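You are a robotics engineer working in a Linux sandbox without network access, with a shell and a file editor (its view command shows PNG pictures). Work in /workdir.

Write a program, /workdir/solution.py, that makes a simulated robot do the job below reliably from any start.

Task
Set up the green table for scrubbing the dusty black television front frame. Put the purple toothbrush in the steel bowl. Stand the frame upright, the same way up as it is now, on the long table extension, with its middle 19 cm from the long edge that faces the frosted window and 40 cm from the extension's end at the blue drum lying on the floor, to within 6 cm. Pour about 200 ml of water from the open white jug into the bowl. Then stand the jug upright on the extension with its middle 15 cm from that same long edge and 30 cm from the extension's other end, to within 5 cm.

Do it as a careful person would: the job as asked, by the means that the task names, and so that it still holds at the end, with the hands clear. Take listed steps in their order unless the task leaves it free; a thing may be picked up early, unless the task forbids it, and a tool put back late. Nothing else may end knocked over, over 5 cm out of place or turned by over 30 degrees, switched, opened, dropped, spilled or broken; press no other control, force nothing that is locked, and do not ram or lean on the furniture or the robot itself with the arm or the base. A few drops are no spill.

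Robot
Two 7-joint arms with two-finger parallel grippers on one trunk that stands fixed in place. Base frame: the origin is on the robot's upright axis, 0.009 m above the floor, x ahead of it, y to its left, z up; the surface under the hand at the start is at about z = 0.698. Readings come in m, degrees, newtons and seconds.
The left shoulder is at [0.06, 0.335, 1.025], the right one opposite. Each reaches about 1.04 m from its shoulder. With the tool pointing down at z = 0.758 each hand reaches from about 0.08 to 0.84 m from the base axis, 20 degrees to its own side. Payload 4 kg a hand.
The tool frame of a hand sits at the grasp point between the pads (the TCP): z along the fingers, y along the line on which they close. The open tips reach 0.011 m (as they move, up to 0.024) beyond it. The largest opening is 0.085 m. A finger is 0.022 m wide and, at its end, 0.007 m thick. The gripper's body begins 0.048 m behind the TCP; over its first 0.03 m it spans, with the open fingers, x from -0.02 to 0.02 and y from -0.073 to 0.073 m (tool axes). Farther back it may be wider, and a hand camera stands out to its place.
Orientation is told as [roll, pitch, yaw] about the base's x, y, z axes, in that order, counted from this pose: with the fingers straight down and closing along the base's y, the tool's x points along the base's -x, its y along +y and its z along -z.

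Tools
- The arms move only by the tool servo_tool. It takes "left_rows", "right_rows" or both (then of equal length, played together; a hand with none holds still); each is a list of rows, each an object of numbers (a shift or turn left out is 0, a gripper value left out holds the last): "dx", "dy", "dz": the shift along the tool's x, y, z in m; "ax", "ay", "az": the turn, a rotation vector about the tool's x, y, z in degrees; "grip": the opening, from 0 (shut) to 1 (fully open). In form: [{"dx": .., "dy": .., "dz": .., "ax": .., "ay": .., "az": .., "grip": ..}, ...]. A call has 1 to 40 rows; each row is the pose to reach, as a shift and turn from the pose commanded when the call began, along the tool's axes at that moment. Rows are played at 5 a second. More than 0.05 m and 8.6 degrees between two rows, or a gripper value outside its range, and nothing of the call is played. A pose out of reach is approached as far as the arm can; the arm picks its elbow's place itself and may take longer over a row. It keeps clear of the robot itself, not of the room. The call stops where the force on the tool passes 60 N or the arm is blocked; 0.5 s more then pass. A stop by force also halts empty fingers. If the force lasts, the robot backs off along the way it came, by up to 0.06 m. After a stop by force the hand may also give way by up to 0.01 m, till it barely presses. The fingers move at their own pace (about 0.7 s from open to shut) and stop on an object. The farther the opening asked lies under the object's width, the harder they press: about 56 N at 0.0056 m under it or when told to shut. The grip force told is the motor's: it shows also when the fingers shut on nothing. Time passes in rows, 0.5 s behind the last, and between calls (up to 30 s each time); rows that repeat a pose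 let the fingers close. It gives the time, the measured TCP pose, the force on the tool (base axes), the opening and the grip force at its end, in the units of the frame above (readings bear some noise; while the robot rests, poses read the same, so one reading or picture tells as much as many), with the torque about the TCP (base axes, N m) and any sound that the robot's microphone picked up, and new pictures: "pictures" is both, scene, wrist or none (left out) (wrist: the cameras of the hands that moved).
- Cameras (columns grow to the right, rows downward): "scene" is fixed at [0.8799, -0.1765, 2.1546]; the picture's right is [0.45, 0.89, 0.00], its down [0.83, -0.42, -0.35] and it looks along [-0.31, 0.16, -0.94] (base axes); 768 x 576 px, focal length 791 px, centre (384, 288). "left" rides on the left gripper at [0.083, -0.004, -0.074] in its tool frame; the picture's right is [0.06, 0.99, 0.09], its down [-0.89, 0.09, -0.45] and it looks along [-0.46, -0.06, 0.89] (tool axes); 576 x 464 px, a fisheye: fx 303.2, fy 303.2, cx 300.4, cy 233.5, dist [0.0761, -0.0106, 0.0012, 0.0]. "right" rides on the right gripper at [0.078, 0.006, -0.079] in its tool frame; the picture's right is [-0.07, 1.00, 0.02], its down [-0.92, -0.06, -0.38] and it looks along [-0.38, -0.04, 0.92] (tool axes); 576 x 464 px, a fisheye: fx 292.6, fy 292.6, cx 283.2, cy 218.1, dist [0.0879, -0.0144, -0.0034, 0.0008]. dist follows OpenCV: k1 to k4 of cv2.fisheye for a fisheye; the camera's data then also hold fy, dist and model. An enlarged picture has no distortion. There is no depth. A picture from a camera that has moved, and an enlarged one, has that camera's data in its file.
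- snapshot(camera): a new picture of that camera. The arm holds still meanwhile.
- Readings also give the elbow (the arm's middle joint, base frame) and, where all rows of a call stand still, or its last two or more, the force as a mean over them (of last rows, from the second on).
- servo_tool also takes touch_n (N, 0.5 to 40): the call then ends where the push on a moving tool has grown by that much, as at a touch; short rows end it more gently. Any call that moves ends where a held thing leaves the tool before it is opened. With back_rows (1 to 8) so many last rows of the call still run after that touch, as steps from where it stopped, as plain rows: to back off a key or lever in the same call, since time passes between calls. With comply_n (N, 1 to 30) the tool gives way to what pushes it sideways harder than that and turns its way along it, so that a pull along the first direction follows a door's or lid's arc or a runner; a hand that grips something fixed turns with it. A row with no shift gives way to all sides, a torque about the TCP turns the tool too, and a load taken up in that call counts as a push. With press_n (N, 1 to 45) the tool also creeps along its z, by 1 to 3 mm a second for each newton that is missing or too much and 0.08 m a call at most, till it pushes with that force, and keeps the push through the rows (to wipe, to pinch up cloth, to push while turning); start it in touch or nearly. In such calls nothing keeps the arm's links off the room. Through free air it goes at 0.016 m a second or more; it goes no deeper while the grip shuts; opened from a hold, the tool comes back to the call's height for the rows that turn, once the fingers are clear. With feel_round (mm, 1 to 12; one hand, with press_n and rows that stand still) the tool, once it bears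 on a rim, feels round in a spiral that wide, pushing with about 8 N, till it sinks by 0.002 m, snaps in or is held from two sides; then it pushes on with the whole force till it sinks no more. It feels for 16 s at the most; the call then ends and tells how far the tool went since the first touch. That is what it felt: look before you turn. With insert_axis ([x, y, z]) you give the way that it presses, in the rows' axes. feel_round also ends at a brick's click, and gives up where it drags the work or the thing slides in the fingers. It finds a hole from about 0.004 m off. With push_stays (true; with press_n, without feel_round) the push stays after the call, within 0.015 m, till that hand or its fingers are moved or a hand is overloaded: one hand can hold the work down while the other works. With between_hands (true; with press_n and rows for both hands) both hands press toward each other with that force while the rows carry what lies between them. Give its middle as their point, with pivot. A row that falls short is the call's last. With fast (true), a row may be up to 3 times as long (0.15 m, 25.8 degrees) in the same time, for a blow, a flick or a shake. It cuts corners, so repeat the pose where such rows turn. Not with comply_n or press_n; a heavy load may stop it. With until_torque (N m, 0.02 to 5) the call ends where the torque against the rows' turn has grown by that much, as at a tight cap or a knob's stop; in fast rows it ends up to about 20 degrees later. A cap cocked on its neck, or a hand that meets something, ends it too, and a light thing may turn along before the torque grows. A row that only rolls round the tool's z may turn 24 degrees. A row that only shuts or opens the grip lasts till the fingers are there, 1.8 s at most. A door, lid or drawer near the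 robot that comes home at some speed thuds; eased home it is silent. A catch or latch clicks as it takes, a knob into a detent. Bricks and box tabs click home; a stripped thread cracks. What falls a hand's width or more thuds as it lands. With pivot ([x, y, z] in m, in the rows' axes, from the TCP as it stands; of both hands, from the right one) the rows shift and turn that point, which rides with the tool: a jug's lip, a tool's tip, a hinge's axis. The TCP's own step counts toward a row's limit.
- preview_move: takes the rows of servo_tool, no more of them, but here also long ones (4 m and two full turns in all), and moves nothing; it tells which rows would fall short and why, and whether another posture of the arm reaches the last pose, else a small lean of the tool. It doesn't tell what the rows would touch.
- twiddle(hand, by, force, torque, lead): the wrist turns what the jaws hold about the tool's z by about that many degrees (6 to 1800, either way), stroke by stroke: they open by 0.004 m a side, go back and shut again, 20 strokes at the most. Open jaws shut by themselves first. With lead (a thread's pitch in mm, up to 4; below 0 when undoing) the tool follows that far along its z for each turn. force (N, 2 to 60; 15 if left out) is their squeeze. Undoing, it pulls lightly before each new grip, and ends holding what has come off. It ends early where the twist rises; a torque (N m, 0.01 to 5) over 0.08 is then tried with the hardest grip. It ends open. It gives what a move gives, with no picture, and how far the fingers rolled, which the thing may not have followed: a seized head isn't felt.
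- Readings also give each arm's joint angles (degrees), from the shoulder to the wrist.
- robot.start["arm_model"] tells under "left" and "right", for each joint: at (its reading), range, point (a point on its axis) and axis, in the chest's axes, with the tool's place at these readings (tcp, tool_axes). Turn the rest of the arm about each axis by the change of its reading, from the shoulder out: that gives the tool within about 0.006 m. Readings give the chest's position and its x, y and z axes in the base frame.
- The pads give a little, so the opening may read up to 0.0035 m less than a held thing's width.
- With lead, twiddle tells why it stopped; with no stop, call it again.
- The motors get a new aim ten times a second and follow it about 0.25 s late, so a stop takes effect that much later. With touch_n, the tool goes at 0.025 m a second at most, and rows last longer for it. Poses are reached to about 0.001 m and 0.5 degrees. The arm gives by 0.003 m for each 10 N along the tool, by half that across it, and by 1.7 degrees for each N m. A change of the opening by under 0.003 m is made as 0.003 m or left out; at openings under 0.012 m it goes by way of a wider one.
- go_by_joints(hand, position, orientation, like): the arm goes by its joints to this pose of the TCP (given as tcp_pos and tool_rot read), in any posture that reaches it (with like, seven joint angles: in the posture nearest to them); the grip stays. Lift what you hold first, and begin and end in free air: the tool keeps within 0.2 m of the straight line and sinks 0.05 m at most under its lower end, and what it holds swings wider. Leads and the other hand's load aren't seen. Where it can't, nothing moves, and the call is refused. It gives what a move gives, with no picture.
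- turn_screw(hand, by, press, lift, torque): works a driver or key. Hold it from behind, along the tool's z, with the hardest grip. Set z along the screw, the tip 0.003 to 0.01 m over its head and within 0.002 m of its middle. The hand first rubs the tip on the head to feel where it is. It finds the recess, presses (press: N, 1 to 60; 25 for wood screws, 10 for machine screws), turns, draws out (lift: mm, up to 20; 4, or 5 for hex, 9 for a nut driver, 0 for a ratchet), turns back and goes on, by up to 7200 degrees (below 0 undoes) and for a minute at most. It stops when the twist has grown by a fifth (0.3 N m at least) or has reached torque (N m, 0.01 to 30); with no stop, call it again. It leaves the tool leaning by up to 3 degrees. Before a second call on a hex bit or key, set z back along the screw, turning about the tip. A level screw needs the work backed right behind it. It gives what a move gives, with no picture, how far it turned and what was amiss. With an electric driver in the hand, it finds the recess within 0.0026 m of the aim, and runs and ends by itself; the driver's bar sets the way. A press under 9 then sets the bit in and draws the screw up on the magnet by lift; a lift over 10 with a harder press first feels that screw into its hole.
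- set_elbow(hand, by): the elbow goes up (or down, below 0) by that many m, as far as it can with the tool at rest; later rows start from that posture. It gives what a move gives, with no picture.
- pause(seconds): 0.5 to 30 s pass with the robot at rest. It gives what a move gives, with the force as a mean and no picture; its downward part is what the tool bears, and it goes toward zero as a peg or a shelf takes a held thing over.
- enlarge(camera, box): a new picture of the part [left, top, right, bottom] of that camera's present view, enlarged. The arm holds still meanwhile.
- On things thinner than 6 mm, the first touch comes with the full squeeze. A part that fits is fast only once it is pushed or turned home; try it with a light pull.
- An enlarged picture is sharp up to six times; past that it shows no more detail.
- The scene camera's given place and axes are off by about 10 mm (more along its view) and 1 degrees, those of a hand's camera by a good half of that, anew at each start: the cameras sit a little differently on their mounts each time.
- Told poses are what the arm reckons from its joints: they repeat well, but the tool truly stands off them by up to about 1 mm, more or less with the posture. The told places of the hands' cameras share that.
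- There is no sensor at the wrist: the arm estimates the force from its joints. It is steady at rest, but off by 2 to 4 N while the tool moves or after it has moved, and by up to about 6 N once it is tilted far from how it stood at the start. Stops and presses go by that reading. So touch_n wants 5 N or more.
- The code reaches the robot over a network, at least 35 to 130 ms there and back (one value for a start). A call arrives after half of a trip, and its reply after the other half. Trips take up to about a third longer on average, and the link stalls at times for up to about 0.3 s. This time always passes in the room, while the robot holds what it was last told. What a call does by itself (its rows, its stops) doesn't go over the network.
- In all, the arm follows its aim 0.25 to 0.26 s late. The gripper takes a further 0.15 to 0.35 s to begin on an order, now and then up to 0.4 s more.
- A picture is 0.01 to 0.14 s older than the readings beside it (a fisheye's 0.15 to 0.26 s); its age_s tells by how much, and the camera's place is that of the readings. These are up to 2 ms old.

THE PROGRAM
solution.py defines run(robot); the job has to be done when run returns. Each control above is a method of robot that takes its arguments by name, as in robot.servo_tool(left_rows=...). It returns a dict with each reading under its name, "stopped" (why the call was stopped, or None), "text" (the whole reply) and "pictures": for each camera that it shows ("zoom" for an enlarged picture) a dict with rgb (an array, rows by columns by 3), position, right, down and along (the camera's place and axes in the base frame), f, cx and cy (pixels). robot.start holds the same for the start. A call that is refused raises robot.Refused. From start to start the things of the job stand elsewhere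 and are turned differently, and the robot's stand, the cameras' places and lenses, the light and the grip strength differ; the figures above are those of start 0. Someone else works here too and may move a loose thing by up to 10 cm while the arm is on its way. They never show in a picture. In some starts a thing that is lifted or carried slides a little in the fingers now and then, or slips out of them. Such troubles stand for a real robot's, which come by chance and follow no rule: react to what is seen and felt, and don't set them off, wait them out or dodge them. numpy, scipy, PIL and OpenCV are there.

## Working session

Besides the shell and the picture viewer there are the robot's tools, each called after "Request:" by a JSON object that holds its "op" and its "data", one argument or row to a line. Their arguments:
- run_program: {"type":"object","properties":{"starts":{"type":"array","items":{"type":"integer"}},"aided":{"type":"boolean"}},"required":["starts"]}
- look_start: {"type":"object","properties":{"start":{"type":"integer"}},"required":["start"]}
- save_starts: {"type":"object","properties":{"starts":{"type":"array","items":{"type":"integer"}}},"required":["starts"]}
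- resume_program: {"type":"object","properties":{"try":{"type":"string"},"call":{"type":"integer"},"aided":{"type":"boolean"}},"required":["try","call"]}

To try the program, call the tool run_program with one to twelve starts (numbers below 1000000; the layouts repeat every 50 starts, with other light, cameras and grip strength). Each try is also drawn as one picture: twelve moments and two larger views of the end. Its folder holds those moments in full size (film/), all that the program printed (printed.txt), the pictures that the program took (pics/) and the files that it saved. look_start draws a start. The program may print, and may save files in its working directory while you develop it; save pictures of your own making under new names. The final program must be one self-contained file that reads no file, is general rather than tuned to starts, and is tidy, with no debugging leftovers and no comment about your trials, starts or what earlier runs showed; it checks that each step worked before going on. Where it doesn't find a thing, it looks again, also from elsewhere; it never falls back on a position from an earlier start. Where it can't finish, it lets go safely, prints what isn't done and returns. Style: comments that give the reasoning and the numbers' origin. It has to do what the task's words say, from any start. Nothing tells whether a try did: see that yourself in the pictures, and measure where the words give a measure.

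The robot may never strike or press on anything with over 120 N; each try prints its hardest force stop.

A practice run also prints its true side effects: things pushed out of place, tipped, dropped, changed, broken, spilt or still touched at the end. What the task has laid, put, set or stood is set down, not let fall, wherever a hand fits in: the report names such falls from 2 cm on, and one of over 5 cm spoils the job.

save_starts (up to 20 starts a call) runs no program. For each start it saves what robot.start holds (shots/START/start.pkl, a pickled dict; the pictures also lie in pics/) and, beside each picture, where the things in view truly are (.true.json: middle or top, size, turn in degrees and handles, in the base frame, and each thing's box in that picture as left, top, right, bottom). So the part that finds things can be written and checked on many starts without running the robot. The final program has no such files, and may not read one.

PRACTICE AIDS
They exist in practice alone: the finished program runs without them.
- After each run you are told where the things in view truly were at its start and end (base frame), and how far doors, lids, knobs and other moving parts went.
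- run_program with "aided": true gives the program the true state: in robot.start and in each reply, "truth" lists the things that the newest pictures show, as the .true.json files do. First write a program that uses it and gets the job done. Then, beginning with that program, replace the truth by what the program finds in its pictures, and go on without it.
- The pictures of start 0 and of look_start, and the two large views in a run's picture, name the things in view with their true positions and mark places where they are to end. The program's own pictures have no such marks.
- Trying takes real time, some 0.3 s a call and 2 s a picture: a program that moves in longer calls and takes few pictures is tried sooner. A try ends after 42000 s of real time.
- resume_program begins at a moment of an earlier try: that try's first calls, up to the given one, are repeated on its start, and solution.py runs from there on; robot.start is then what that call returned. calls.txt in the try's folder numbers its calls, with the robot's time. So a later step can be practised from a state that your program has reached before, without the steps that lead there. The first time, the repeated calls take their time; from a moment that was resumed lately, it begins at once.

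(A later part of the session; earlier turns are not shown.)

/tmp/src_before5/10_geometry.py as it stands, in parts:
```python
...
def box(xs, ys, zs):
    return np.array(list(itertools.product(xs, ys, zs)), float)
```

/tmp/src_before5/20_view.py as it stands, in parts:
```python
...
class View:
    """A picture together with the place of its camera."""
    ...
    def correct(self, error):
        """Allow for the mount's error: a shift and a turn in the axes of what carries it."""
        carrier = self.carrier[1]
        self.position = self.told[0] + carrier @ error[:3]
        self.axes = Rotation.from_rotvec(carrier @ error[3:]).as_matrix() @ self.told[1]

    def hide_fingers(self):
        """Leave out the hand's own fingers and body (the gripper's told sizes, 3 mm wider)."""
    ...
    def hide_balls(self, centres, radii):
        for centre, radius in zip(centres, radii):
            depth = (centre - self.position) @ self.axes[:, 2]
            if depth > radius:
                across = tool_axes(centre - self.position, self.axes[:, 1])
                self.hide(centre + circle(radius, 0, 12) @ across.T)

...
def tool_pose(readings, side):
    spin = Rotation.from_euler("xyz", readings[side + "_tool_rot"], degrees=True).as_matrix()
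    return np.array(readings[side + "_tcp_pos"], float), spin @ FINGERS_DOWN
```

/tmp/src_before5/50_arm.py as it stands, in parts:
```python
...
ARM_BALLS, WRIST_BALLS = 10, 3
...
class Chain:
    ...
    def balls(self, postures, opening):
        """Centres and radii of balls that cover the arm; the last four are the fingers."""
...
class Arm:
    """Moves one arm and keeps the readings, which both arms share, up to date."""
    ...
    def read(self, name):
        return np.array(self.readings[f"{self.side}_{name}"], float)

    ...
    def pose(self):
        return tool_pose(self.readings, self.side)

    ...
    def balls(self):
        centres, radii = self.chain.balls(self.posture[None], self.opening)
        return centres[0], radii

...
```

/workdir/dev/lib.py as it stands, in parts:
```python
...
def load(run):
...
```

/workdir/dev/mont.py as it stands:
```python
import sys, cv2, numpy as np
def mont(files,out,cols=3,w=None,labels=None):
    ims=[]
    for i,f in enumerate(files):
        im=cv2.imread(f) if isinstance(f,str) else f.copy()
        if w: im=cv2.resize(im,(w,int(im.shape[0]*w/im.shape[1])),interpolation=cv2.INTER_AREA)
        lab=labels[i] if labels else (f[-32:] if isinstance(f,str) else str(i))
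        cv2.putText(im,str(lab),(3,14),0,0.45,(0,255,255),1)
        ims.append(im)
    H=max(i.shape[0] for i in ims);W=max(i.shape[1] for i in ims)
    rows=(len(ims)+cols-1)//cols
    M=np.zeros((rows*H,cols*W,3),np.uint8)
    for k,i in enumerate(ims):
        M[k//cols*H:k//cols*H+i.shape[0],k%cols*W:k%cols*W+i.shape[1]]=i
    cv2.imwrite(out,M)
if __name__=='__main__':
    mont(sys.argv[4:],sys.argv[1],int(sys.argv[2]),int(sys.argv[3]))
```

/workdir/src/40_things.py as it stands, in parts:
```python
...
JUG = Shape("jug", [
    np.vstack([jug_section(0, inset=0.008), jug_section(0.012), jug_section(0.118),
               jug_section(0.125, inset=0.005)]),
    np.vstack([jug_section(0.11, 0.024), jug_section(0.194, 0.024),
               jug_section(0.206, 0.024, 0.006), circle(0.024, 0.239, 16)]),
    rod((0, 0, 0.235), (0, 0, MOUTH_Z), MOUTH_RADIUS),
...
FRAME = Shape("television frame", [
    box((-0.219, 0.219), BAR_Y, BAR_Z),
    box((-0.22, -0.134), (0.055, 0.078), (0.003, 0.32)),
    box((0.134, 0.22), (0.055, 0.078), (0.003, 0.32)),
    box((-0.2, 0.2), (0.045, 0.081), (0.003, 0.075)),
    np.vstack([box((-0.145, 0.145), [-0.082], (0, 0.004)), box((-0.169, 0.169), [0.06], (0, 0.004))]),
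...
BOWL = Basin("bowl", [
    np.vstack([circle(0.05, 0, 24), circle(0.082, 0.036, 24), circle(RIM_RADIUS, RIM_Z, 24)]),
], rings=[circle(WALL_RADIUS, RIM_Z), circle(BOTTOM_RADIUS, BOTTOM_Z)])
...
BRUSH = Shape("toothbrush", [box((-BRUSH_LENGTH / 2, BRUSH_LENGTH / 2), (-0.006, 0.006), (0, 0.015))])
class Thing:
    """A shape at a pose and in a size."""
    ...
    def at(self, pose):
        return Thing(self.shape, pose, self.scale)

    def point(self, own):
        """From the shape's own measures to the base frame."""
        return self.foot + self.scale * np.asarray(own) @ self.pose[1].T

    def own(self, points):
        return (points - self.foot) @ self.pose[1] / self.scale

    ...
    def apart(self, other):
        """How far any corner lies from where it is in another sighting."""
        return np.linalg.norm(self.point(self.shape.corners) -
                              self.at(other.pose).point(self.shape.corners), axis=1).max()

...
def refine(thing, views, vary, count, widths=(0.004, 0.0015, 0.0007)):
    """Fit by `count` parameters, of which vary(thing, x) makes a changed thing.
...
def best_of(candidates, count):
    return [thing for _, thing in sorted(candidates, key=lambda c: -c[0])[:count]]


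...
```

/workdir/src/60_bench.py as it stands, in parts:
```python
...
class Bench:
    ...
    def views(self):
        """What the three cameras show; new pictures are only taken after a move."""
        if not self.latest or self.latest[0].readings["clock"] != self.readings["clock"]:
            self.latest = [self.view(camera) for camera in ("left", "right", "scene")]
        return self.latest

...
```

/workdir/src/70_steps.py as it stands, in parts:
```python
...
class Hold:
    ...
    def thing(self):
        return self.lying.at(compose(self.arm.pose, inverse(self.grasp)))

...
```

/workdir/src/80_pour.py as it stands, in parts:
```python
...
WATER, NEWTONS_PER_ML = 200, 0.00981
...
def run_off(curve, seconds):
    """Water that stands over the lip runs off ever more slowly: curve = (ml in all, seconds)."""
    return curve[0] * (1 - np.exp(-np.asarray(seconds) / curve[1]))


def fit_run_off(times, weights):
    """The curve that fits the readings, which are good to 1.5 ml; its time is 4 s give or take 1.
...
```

```bash
cd /workdir; for s in 1 3 4 5 8 13 14 17; do tail -1 runs/024_start$s/log.txt; done; cat dev/flow.py; cat dev/lib.py | head -30; cat > dev/t30.py <<'E'
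exec(open('dev/lib.py').read())
R=[]
for f in sorted(glob.glob('runs/02[234]_*/log.txt')):
    if f[5:-8] in ('024_start3','024_start4','024_start14'): continue
    d={}
    for l in open(f):
        if ' FF ' in l:
            c,t,F,s=map(float,l.split('FF')[1].split()); d.setdefault(s,[]).append((c-0.25-s,F/NEWTONS_PER_ML))
    for s,v in d.items():
        t,w=np.array(v).T
        if len(t)>=6:
            c=fit_run_off(t,w)
            if c[0]>15:
                R.append((t,w))
                print(f[5:-8].ljust(12),'A %3.0f tau %.1f'%tuple(c),'t0 %.1f'%t[0],'d',np.diff(w).round().astype(int),'early-final',[int(round(run_off(fit_run_off(t[:n],w[:n]),t[n-1]+.7)-run_off(c,t[n-1]+.7))) for n in (3,4,5)])
pickle.dump(R,open('/tmp/R.pkl','wb'))
E
python3 dev/t30.py
```

```text
176 277.8 REAL 3756 s, cpu 56 s
432 786.8 REAL 28215 s, cpu 98 s
149 280.9 REAL 614 s, cpu 59 s
177 281.8 REAL 3823 s, cpu 58 s
202 305.9 REAL 3995 s, cpu 60 s
164 272.7 REAL 3946 s, cpu 52 s
150 263.5 REAL 507 s, cpu 48 s
217 343.7 REAL 3715 s, cpu 62 s
import numpy as np,sys
from scipy.optimize import least_squares
np.set_printoptions(linewidth=250,suppress=True,precision=1)
def rests(r):
    d=np.array([l.split()[3:7] for l in open(f'/workdir/runs/{r}/log.txt') if ' FF ' in l],float)
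    for s in np.unique(d[:,3]):
        e=d[d[:,3]==s]; yield e[0,1],s,e[:,0]-0.25-s,(e[:,2]-e[0,2])/0.00981
if __name__=='__main__':
  for r in sys.argv[1:]:
    print(r)
    for tilt,s,t,v in rests(r):
        if v[-1]-v[1]<4: continue
        out=[]
        for name,f in (('exp',lambda x,t:x[0]*(1-np.exp(-t/x[1]))),('1.5',lambda x,t:x[0]*(1-1/(1+t/x[1]/2)**2)),('2',lambda x,t:x[0]*(1-1/(1+t/x[1])))):
            R=least_squares(lambda x:f(x,t)-x[2]-v,[100,5,0]); out.append('%s E%.0f tau%.1f before%.0f rms%.1f'%(name,*R.x,np.sqrt(np.mean(R.fun**2))))
        print('  ',tilt,'t0 %.2f dt %.2f'%(t[0],np.diff(t).mean()),v.round().astype(int),'\n       ',' | '.join(out))
import glob,pickle,json,time,sys
for f in sorted(glob.glob('/workdir/src/*.py')): exec(compile(open(f).read(),f,'exec'))
sys.path.insert(0,'/workdir/dev')
from mont import mont
np.set_printoptions(suppress=True,linewidth=220,precision=4)
S9=[0,1,4,5,9,12,13,15,18,21,25,28]
def load(run):
    p=pickle.load(open(f'/workdir/runs/{run}/pics.pkl','rb')); V={}
    for k,v in p.items():
        cam=v['cam']; o=dict(v['o'])
        if cam!='scene' and 'clock' not in o:
            v0=V[cam+'0']; mount=compose(inverse(v0.told),v0.carrier)
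            tp=compose((v['position'],np.column_stack([v['right'],v['down'],v['along']])),mount)
            o={cam+'_tcp_pos':tp[0],cam+'_tool_rot':Rotation.from_matrix(tp[1]@FINGERS_DOWN).as_euler('xyz',degrees=True),cam+'_gripper_width':0.0853}
        V[k]=View(v,cam,o)
    return V
def true(s):
    th={}
    for c in ['scene','left','right']:
        for t in json.load(open(f'/workdir/shots/{s%50}/pics/000_{c}.true.json'))['things']: th[t['name'].split()[-1]]=t
    return th

def loadc(s):
    V=load(f'009_start{s}'); z,err,col=pickle.load(open('/workdir/dev/cal.pkl','rb'))[s]
    for v in V.values(): v.correct(err[v.camera]); v.hide_fingers(); v.table_colour=col[v.camera]
    return V,z,col
def extra(run,key,cam,s=0):
    V,z,col=loadc(s); err=pickle.load(open('/workdir/dev/cal.pkl','rb'))[s][1]
    v=pickle.load(open(f'/workdir/runs/{run}/pics.pkl','rb'))[key]; o={}
    if cam!='scene':
022_start57  A  18 tau 3.7 t0 1.2 d [-1  8  2 -1 -1] early-final [30, 19, 3]
022_start57  A  84 tau 5.1 t0 1.2 d [10 10  9  7  6] early-final [-5, -2, -1]
022_start57  A  96 tau 4.6 t0 1.2 d [13 12 10  9  4] early-final [-3, -1, 0]
022_start57  A  65 tau 5.1 t0 1.2 d [7 9 4 6 8] early-final [-2, -4, -3]
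022_start60  A  21 tau 3.8 t0 1.2 d [19  2  6 -2  1] early-final [-4, 9, 2]
022_start60  A 105 tau 4.2 t0 1.2 d [18 15  8  8  8] early-final [3, 1, 0]
022_start60  A 124 tau 4.3 t0 1.2 d [18 18 13  6 12] early-final [1, 2, 0]
022_start61  A  38 tau 4.1 t0 1.2 d [-45   5   5   0   5] early-final [-1, 3, -2]
022_start61  A  92 tau 5.5 t0 1.1 d [13  9  8  8 10] early-final [-3, -4, -3]
022_start61  A 126 tau 4.5 t0 1.1 d [22 17 10  9 12] early-final [4, 2, 0]
022_start66  A  26 tau 4.0 t0 1.1 d [5 3 2 4 0] early-final [0, -1, 1]
022_start66  A 139 tau 5.0 t0 1.1 d [20 18 12 12 10] early-final [1, -1, 0]
022_start66  A  81 tau 5.1 t0 1.2 d [10  9  8  7  7  4  1  4] early-final [-4, -4, -2]
022_start68  A  49 tau 3.2 t0 1.2 d [11  6  5  3  2] early-final [1, 0, 0]
022_start68  A 112 tau 4.3 t0 1.2 d [19 14 12  7  9] early-final [0, 1, 0]
022_start68  A  68 tau 4.7 t0 1.2 d [11  7  8  4  7] early-final [-2, -1, -1]
022_start77  A  49 tau 4.4 t0 1.2 d [8 5 6 5 2] early-final [-3, -2, 0]
022_start77  A 118 tau 4.7 t0 1.2 d [18 15 11 10  7] early-final [0, -1, 0]
022_start77  A  81 tau 5.2 t0 1.2 d [12  9  7  6  7  5] early-final [0, -1, -2]
023_start52  A  20 tau 4.0 t0 1.2 d [3 3 3 0 2] early-final [-1, 1, 0]
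023_start52  A  70 tau 5.1 t0 1.3 d [8 7 9 6 5] early-final [-7, -3, -1]
023_start52  A 124 tau 3.7 t0 1.2 d [23 18 12 11  6] early-final [0, 0, 0]
023_start52  A  19 tau 4.1 t0 1.3 d [3 3 1 1 3] early-final [1, 0, -1]
023_start57  A  93 tau 4.3 t0 1.1 d [15 13 11  5  7] early-final [-1, 1, 0]
023_start57  A 116 tau 3.6 t0 1.2 d [19 18 11  8  7] early-final [1, 0, 0]
023_start57  A  25 tau 4.4 t0 1.1 d [4 2 2 4 2] early-final [-3, -3, -1]
023_start60  A 101 tau 5.1 t0 1.2 d [15 10 10  9  8] early-final [-2, -2, -1]
023_start60  A 154 tau 4.6 t0 1.1 d [28 18 16 11 12] early-final [2, 1, 0]
023_start61  A  70 tau 4.7 t0 1.2 d [12  5  8  8  3] early-final [-3, -3, 0]
023_start61  A 193 tau 4.7 t0 1.1 d [31 24 20 16 11] early-final [-3, -1, 0]
023_start73  A  53 tau 4.8 t0 1.2 d [8 5 7 3 6] early-final [-4, -2, -2]
023_start73  A 106 tau 3.2 t0 1.2 d [22 17  8  5  9] early-final [1, 1, 2]
023_start73  A  86 tau 4.5 t0 1.2 d [13 12  8  9  3] early-final [-2, -1, 0]
023_start77  A  37 tau 4.8 t0 1.2 d [3 5 3 3 6] early-final [-5, -4, -4]
023_start77  A 124 tau 5.0 t0 1.2 d [21 14 11 10 10] early-final [1, 0, -1]
023_start77  A  50 tau 4.6 t0 1.2 d [7 6 4 5 5] early-final [-2, -3, -2]
023_start77  A  51 tau 4.5 t0 1.2 d [6 6 8 3 3] early-final [-6, -1, 0]
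024_start1   A  33 tau 3.6 t0 1.1 d [6 6 3 1 2] early-final [2, 2, 0]
024_start1   A 123 tau 4.6 t0 1.1 d [15 13 14  9  9] early-final [-14, -11, -10]
024_start1   A  87 tau 3.4 t0 1.2 d [16 13  7  6  6] early-final [2, 0, 0]
024_start13  A  22 tau 4.1 t0 1.3 d [5 0 3 3 1] early-final [-2, -2, 0]
024_start13  A 122 tau 4.5 t0 1.2 d [36 14 11 10  9] early-final [2, 0, 0]
024_start13  A  62 tau 3.1 t0 1.2 d [14  8  5  6  1] early-final [1, -1, 0]
024_start13  A  67 tau 3.1 t0 1.2 d [5 9 9 2 2] early-final [-22, 2, -1]
024_start17  A  56 tau 3.7 t0 1.1 d [10  9  4  5  3] early-final [2, 0, 0]
024_start17  A 106 tau 4.9 t0 1.1 d [24 12 10  8 10] early-final [-5, -2, -3]
024_start17  A 102 tau 4.2 t0 1.1 d [ 2  5 10  7  8] early-final [-48, -28, -25]
024_start5   A  74 tau 5.0 t0 1.2 d [11  8  7  5  9] early-final [-2, -2, -3]
024_start5   A 133 tau 4.2 t0 1.3 d [21 18 12 12  7] early-final [1, 0, 0]
024_start5   A  73 tau 3.8 t0 1.2 d [14  9  7  6  4] early-final [1, 0, 0]
024_start8   A  69 tau 6.4 t0 1.1 d [ 27  17  -7 -31  72] early-final [57, -85, -179]
024_start8   A  44 tau 3.9 t0 1.2 d [7 6 5 3 2] early-final [-1, 1, 0]
024_start8   A 122 tau 4.4 t0 1.1 d [30 14 12 10  8] early-final [20, 20, 18]
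024_start8   A  33 tau 4.3 t0 1.1 d [5 4 3 3 3] early-final [-1, -1, -1]
```

```bash
cd /workdir && cat > dev/t31.py <<'E'
exec(open('dev/lib.py').read())
from multiprocessing import Pool
def sim(a):
    seed,(nmin,factor,gain,big,accept,wait,ahead)=a
    rg=np.random.default_rng(seed); g=rg.uniform(36,55); tau=rg.uniform(3.5,5.2); onset=rg.uniform(2,12)
    tilt=0; true=0; poured=0; further=0; wet=False
    while poured<WATER-accept:
        tilt+=further; A=max(0,g*(tilt+rg.normal(0,.3)-onset)-true)
        before=poured; ts=[]; ws=[]; to=0
        while True:
            ts.append(1.2+1.05*len(ts)); n=len(ts)
            ws.append(A*(1-np.exp(-ts[-1]/tau))+rg.normal(0,1.3)+(rg.normal(0,14) if n==1 and rg.random()<.15 else 0))
            if n in (3,4) and np.ptp(ws[-3:])<3: poured=before; to=0; break
            if n>=nmin:
                c=fit_run_off(ts,ws); gone=max(0,run_off(c,ts[-1]+.7)); poured=before+gone; to=max(0,c[0]-gone)
                if before+run_off(c,ts[-1]+.7+ahead)>WATER-(3 if not ahead else 0): break
                if n>=6 and (before+c[0]<WATER+wait or ts[-1]>15): break
        true+=A*(1-np.exp(-(ts[-1]+.7)/tau))
        further=np.clip((factor*(WATER-poured)-to)/gain,0.4,big if poured-before>25 else 2.5)
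    return true
for P in [(6,1.15,55,2.5,12,5,0),(3,1.15,55,2.5,12,5,0),(3,1.15,55,2.5,15,-10,.5),(4,1.3,45,2.5,15,-10,.5),(3,1.3,45,2.5,15,-10,.5),(3,1.3,45,3.5,15,-10,.5),(3,1.4,45,2.5,15,-10,.5),(3,1.3,45,2.5,20,-15,.5)]:
    with Pool(8) as p: v=np.array(p.map(sim,[(s,P) for s in range(400)]))
    print(P,'mean %.0f sd %.1f'%(v.mean(),v.std()),np.percentile(v,[1,5,95,99]).round())
E
nproc; time python3 dev/t31.py
```

```text
2
(6, 1.15, 55, 2.5, 12, 5, 0) mean 205 sd 14.1 [177. 185. 230. 241.]
(3, 1.15, 55, 2.5, 12, 5, 0) mean 199 sd 10.5 [172. 183. 219. 226.]
(3, 1.15, 55, 2.5, 15, -10, 0.5) mean 197 sd 8.8 [174. 184. 212. 221.]
(4, 1.3, 45, 2.5, 15, -10, 0.5) mean 201 sd 10.7 [177. 186. 220. 233.]
(3, 1.3, 45, 2.5, 15, -10, 0.5) mean 198 sd 9.0 [177. 185. 216. 224.]
(3, 1.3, 45, 3.5, 15, -10, 0.5) mean 198 sd 8.8 [177. 184. 213. 223.]
(3, 1.4, 45, 2.5, 15, -10, 0.5) mean 199 sd 9.2 [177. 186. 216. 225.]
(3, 1.3, 45, 2.5, 20, -15, 0.5) mean 197 sd 8.9 [176. 183. 211. 220.]
real	1m14.619s
user	2m26.994s
sys	0m0.573s
```

```bash
cd /workdir && cat > dev/t32.py <<'E'
exec(open('dev/lib.py').read())
for f in sorted(glob.glob('runs/02[234]_*/log.txt')):
    if f[5:-8] in ('024_start3','024_start4','024_start14'): continue
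    d={}
    for l in open(f):
        if ' FF ' in l:
            c,t,F,s=map(float,l.split('FF')[1].split()); d.setdefault(s,[]).append((t,F/NEWTONS_PER_ML))
    out=[]
    for s,v in d.items():
        t,w=np.array(v).T; out.append('%d:%s'%(t[0],','.join('%d'%round(x) for x in np.diff(w))))
        if w[-1]-w[1]>22 and len(out)>1 and np.diff(w)[1:].min()>0: break
    print(f[5:-8].ljust(12),'  '.join(out))
E
python3 dev/t32.py
```

```text
022_start57  96:-1,8,2,-1,-1  98:2,1,-3,0,-1  101:-1,-2,4,-2,1  104:8,2,-2  106:6,0,1  108:2,-4,1,1,4  111:10,10,9,7,6
022_start60  98:3,0,2  99:-3,0,-4,0,2  102:-1,1  104:19,2,6,-2,1  107:18,15,8,8,8
022_start61  99:1,3,1,-1,2  101:-45,5,5,0,5  104:13,9,8,8,10
022_start66  90:-1,27,6,23,-55  92:-3,3,-1,-2,0  95:1,-1  97:3,-1,0  100:-17,0,-2  102:-4,-1,2  105:5,3,2,4,0  108:20,18,12,12,10
022_start68  99:-15,1,0  102:3,1,-1  104:-1,0  107:11,6,5,3,2  109:19,14,12,7,9
022_start77  98:10,0,0  101:-1,-1  103:-1,-1  106:8,5,6,5,2  108:18,15,11,10,7
023_start52  96:147,16,3,-2,0  98:-3,-4,3,-1,-2  101:0,0  103:0,0  106:3,3,3,0,2  108:8,7,9,6,5
023_start57  97:0,0  100:-5,0,2  102:-7,-1,0  105:-5,2,-3,1,1  107:-3,1,-1  109:2,1,4,-3,0  112:15,13,11,5,7
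023_start60  96:-28,-4,2,-2,-3  98:-2,-1,1  101:3,0,0  104:-5,-3,0,-3,0  106:-6,-1,-2,2,0  108:15,10,10,9,8
023_start61  92:3,-1,0  94:-3,1,2,-3,-3  97:1,2,1,2,-3  100:1,1  102:-1,-1  104:12,5,8,8,3
023_start73  95:8,0,2  98:-2,0  100:1,0  103:-1,2  105:-2,2  108:1,1  110:-3,2,0  112:8,5,7,3,6  115:22,17,8,5,9
023_start77  96:-72,-16,0,1,1  99:-1,1  101:1,-1  103:3,5,3,3,6  106:21,14,11,10,10
024_start1   93:-12,-1,2  95:-3,0,1  98:1,2,-2  101:-5,2,-3,4,-1  103:8,1,0  106:6,6,3,1,2  108:15,13,14,9,9
024_start13  96:27,-1,-6,2,2  98:5,0,3,3,1  101:-3,1,1  104:36,14,11,10,9
024_start17  94:5,-1,-1  97:29,-6,0,-1,-1  98:-1,1  101:2,2,1,-1,1  103:11,-3,0,0,3  106:10,9,4,5,3  108:24,12,10,8,10
024_start5   96:-1,-2,0  97:-3,0,2  100:-2,5,-2,-2,-1  103:0,-1  105:-1,0  107:11,8,7,5,9
024_start8   94:27,17,-7,-31,72  96:4,1,0  99:-3,1,1  102:0,0  104:0,-1  107:-4,0,1  109:7,6,5,3,2  111:30,14,12,10,8
```

```bash
cd /workdir && cat dev/t20.py | head -30; cat > dev/t33.py <<'E'
exec(open('dev/lib.py').read())
SH={s.name:s for s in (JUG,BOWL,FRAME,BRUSH)}
def case(run,n):
    D=pickle.load(open(f'runs/{run}/trace.pkl','rb')); K=[k for k in D['views'] if n-3<k['n']<=n]; views=[]
    things={SH[a]:Thing(SH[a],*b) for a,b in K[-1]['things'].items()}
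    start=pickle.load(open('shots/%d/start.pkl'%(int(run.split('start')[1])%50),'rb'))
    class R: pass
    R.start=start
    for k in K:
        p=dict(k['pic']); p['rgb']=cv2.imdecode(p['rgb'],1); v=View(p,k['cam'],k['o']); v.correct(D['errors'][v.camera]); v.hide_fingers(); v.things=things; v.table_colour=D['colours'][v.camera]
        for side in ('left','right'):
            c,r=Arm(R,side,k['o']).balls(); v.hide_balls(c[:ARM_BALLS] if side==v.camera else c,r)
        views.append(v)
    return views,Thing(JUG,*K[-1]['held'][1:]),tool_pose(K[-1]['o'],'right'),K[-1]['truth']['jug']
if __name__=='__main__':
  for run,n in [('024_start3',110),('024_start3',141),('024_start4',113),('024_start17',111),('023_start60',75),('024_start5',140),('024_start13',111)]:
    views,t,(tcp,spin),T=case(run,n)
    def in_hand(thing,x):
        s=Rotation.from_rotvec(x[:3]/0.1).as_matrix(); return thing.at((tcp+s@(thing.foot-tcp)+x[3:],s@thing.pose[1]))
    out=[]; t0=time.time()
    for name,ax in (('y',t.pose[1][:,1]),('c',spin[:,1]*np.sign(spin[:,1]@t.pose[1][:,1]))):
      for tip in (-45,-30,-15,0,15,30,45,60):
        for tw in (0,-20,20):
          g=in_hand(in_hand(t,np.r_[.1*np.radians(tw)*t.pose[1][:,2],0,0,0]),np.r_[.1*np.radians(tip)*ax,0,0,0])
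          f,m=refine(g,views,in_hand,6,(0.008,0.003,0.001))
          out.append((m,name,tip,tw,f))
    out.sort(key=lambda o:-o[0]); print(run,n,'true tilt',T['tilt'],'%.1fs'%(time.time()-t0))
    for m,name,tip,tw,f in out[:5]:
        print('   %.2f'%m,name,tip,tw,'tilt %.0f'%f.tilt,np.round(1000*(f.point([0,0,T['size'][2]/2/f.scale])-T['centre'])),'rot in tool',(spin.T@Rotation.from_matrix(f.pose[1]@t.pose[1].T).as_rotvec(degrees=True)).round(),'tcp',f.own(tcp).round(3))
E
python3 dev/t33.py
```

```text
exec(open('dev/lib.py').read())
for run in ('015_start0','015_start7'):
    V,D=loadt(run)
    ns=[int(l.split()[0]) for l in open(f'runs/{run}/log.txt') if 'RESIGHT' in l]
    for n in ns[1:3]:
        views=[v for v in V if n-3<v.n<=n]; _,pose,sc=views[-1].held; t=Thing(JUG,pose,sc)
        tcp,R=tool_pose(views[-1].readings,'right')
        def in_hand(thing,x):
            spin=Rotation.from_rotvec(x[:3]/0.1).as_matrix()
            return thing.at((tcp+spin@(thing.foot-tcp)+x[3:],spin@thing.pose[1]))
        t,m=refine(t,views,in_hand,6,(0.008,0.003,0.001)); out=[]; t0=time.time()
        for d,a in ((.01,0),(.02,0),(.03,0),(0,10),(0,-10),(.02,10),(.02,-10),(0,20),(0,-20)):
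            p=in_hand(t,np.r_[R[:,1]*np.radians(a)*.1,d*t.pose[1][:,2]]); o=''
            for w in ((0.008,0.003,0.001),(0.016,0.008,0.003,0.001)):
                q,mq=refine(p,views,in_hand,6,w); o+=' %.0f/%.2f'%(1000*q.apart(t),mq)
            out.append(o)
        print(run,n,'%.2f'%m,' |'.join(out),'%.1fs'%((time.time()-t0)/18))
024_start3 110 true tilt 44 4.4s
   0.23 y 45 -20 tilt 56 [  4. -10.  -5.] rot in tool [-26.  17. -44.] tcp [0.068 0.037 0.209]
   0.22 y 15 0 tilt 90 [-11.  -4.  21.] rot in tool [  5.   3. -11.] tcp [ 0.079 -0.011  0.168]
   0.19 y 60 0 tilt 55 [10.  8. 20.] rot in tool [-14.  24. -38.] tcp [0.054 0.025 0.191]
   0.19 y 15 -20 tilt 85 [-13.  -4.  28.] rot in tool [-16.  13.  -9.] tcp [0.07  0.012 0.174]
   0.19 c 30 -20 tilt 90 [-9.  3. 20.] rot in tool [-27.   9.  -4.] tcp [0.071 0.039 0.166]
024_start3 141 true tilt 53 4.2s
   0.29 y 45 -20 tilt 65 [ 4. -5. -6.] rot in tool [ -6.  24. -38.] tcp [0.076 0.003 0.208]
   0.18 y 45 0 tilt 72 [15. 13. 18.] rot in tool [  9.  23. -32.] tcp [0.067 0.    0.186]
   0.17 y 15 0 tilt 104 [-3. -9. 42.] rot in tool [-3.  3. -6.] tcp [ 0.063 -0.004  0.161]
   0.17 y 15 -20 tilt 101 [-7. -0. 37.] rot in tool [-15.  11.  -3.] tcp [0.066 0.014 0.168]
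   0.17 c 15 0 tilt 101 [ 8. 17. 31.] rot in tool [-8. 19.  2.] tcp [0.068 0.024 0.16 ]
024_start4 113 true tilt 37 4.2s
   0.50 y 30 -20 tilt 37 [-0.  0.  1.] rot in tool [ -7.  33. -15.] tcp [ 0.066 -0.002  0.196]
   0.34 c 30 0 tilt 34 [ 7.  4. 18.] rot in tool [ -4.  30. -14.] tcp [0.083 0.001 0.183]
   0.33 y 45 -20 tilt 38 [ -8. -10.  22.] rot in tool [ -7.  33. -17.] tcp [ 0.066 -0.     0.173]
   0.31 y 45 0 tilt 43 [-11. -14.  21.] rot in tool [ -6.  37. -21.] tcp [ 0.059 -0.005  0.177]
   0.29 c 15 20 tilt 29 [13.  8. 31.] rot in tool [ -2.  26. -11.] tcp [0.099 0.006 0.167]
024_start17 111 true tilt 60 4.2s
   0.43 y 45 -20 tilt 60 [-0.  2. -2.] rot in tool [ -3.  37. -18.] tcp [0.066 0.001 0.202]
   0.42 c 30 0 tilt 61 [-1.  1. -2.] rot in tool [ -3.  37. -18.] tcp [0.065 0.001 0.201]
   0.42 c 45 0 tilt 60 [-1.  1. -2.] rot in tool [ -4.  37. -18.] tcp [0.066 0.001 0.202]
   0.41 c 60 0 tilt 57 [ 1. -0. -1.] rot in tool [ -6.  39. -21.] tcp [0.061 0.001 0.203]
   0.21 c 45 -20 tilt 82 [-18.   6.  38.] rot in tool [-5. 27.  3.] tcp [0.043 0.008 0.185]
023_start60 75 true tilt 38 4.6s
   0.49 y 30 -20 tilt 38 [ 0. -0.  0.] rot in tool [ -4.  13. -17.] tcp [0.071 0.011 0.201]
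   0.48 c 15 0 tilt 38 [ 0. -0.  0.] rot in tool [ -5.  13. -17.] tcp [0.071 0.011 0.201]
   0.48 c 30 20 tilt 38 [ 0. -0.  0.] rot in tool [ -5.  13. -17.] tcp [0.071 0.011 0.201]
   0.48 y 15 0 tilt 38 [ 0. -0.  0.] rot in tool [ -4.  13. -17.] tcp [0.071 0.011 0.201]
   0.48 y 30 20 tilt 38 [ 0. -1.  0.] rot in tool [ -4.  13. -17.] tcp [0.071 0.011 0.201]
024_start5 140 true tilt 103 4.3s
   0.35 y 15 0 tilt 101 [-1.  1.  2.] rot in tool [ 1.  0. -4.] tcp [0.068 0.005 0.183]
   0.35 c 15 0 tilt 101 [-1.  1.  3.] rot in tool [ 1.  0. -4.] tcp [0.066 0.005 0.183]
   0.34 c 15 20 tilt 101 [-1.  1.  3.] rot in tool [ 1.  0. -4.] tcp [0.067 0.005 0.183]
   0.34 y 15 20 tilt 101 [-1.  1.  3.] rot in tool [ 1.  0. -4.] tcp [0.066 0.005 0.183]
   0.34 y 0 20 tilt 101 [-1.  1.  2.] rot in tool [ 1.  0. -4.] tcp [0.068 0.005 0.183]
024_start13 111 true tilt 96 4.2s
   0.40 y 30 20 tilt 93 [ 2. -1. -1.] rot in tool [-0.  1. -3.] tcp [0.07  0.005 0.18 ]
   0.40 y 15 20 tilt 94 [2. 1. 2.] rot in tool [-2.  1. -2.] tcp [0.067 0.008 0.179]
   0.40 c 15 0 tilt 94 [2. 1. 2.] rot in tool [-2.  1. -2.] tcp [0.067 0.008 0.179]
   0.40 y 0 20 tilt 95 [ 1. -0. -1.] rot in tool [-0.  1. -1.] tcp [0.071 0.005 0.178]
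   0.40 c 0 20 tilt 95 [ 1. -0. -1.] rot in tool [-0.  1. -1.] tcp [0.071 0.005 0.178]
```

```bash
cd /workdir && cat > dev/t34.py <<'E'
__name__='x'; exec(open('dev/t33.py').read())
C=[('024_start3',110),('024_start3',141),('024_start4',113),('024_start17',111),('023_start60',75),('024_start5',140),('024_start13',111),('023_start57',62),('023_start73',477),('024_start14',94),('023_start77',71)]
for run,n in C:
    views,t,(tcp,spin),T=case(run,n)
    def in_hand(thing,x):
        s=Rotation.from_rotvec(x[:3]/0.1).as_matrix(); return thing.at((tcp+s@(thing.foot-tcp)+x[3:],s@thing.pose[1]))
    _,side,up=t.pose[1].T; t0=time.time()
    G=[in_hand(t,np.r_[0.1*np.radians(tip*spin[:,1]+swing*side),-slide*up]) for tip,swing,slide in box((0,-12,12),(0,18,36),(0,.012,.024))]
    rough=[refine(g,views,in_hand,6,(0.008,))[::-1] for g in G]
    f,m=max((refine(g,views,in_hand,6,(0.008,0.003,0.001)) for g in best_of(rough,5)),key=lambda f:f[1])
    print(run,n,'%.2f'%m,'tilt %.0f/%d'%(f.tilt,T['tilt']),np.round(1000*(f.point([0,0,T['size'][2]/2/f.scale])-T['centre'])),'apart %.3f %.1fs'%(f.apart(t),time.time()-t0))
E
python3 dev/t34.py
```

```text
024_start3 110 0.21 tilt 56/44 [ 7.  3. 17.] apart 0.162 1.5s
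024_start3 141 0.34 tilt 51/53 [ 4. 10. 29.] apart 0.188 1.6s
024_start4 113 0.50 tilt 37/37 [0. 0. 1.] apart 0.129 1.4s
024_start17 111 0.42 tilt 60/60 [-0.  1. -2.] apart 0.145 1.4s
023_start60 75 0.49 tilt 38/38 [ 0. -0.  0.] apart 0.082 1.5s
024_start5 140 0.35 tilt 101/103 [-1.  1.  3.] apart 0.014 1.4s
024_start13 111 0.40 tilt 95/96 [ 1. -1. -1.] apart 0.007 1.5s
023_start57 62 0.49 tilt 9/9 [-0.  0.  1.] apart 0.049 1.4s
023_start73 477 0.43 tilt 9/8 [-0.  3.  7.] apart 0.045 1.4s
024_start14 94 0.44 tilt 7/8 [-1.  0. -1.] apart 0.034 1.3s
023_start77 71 0.43 tilt 57/60 [0. 1. 4.] apart 0.010 1.4s
```

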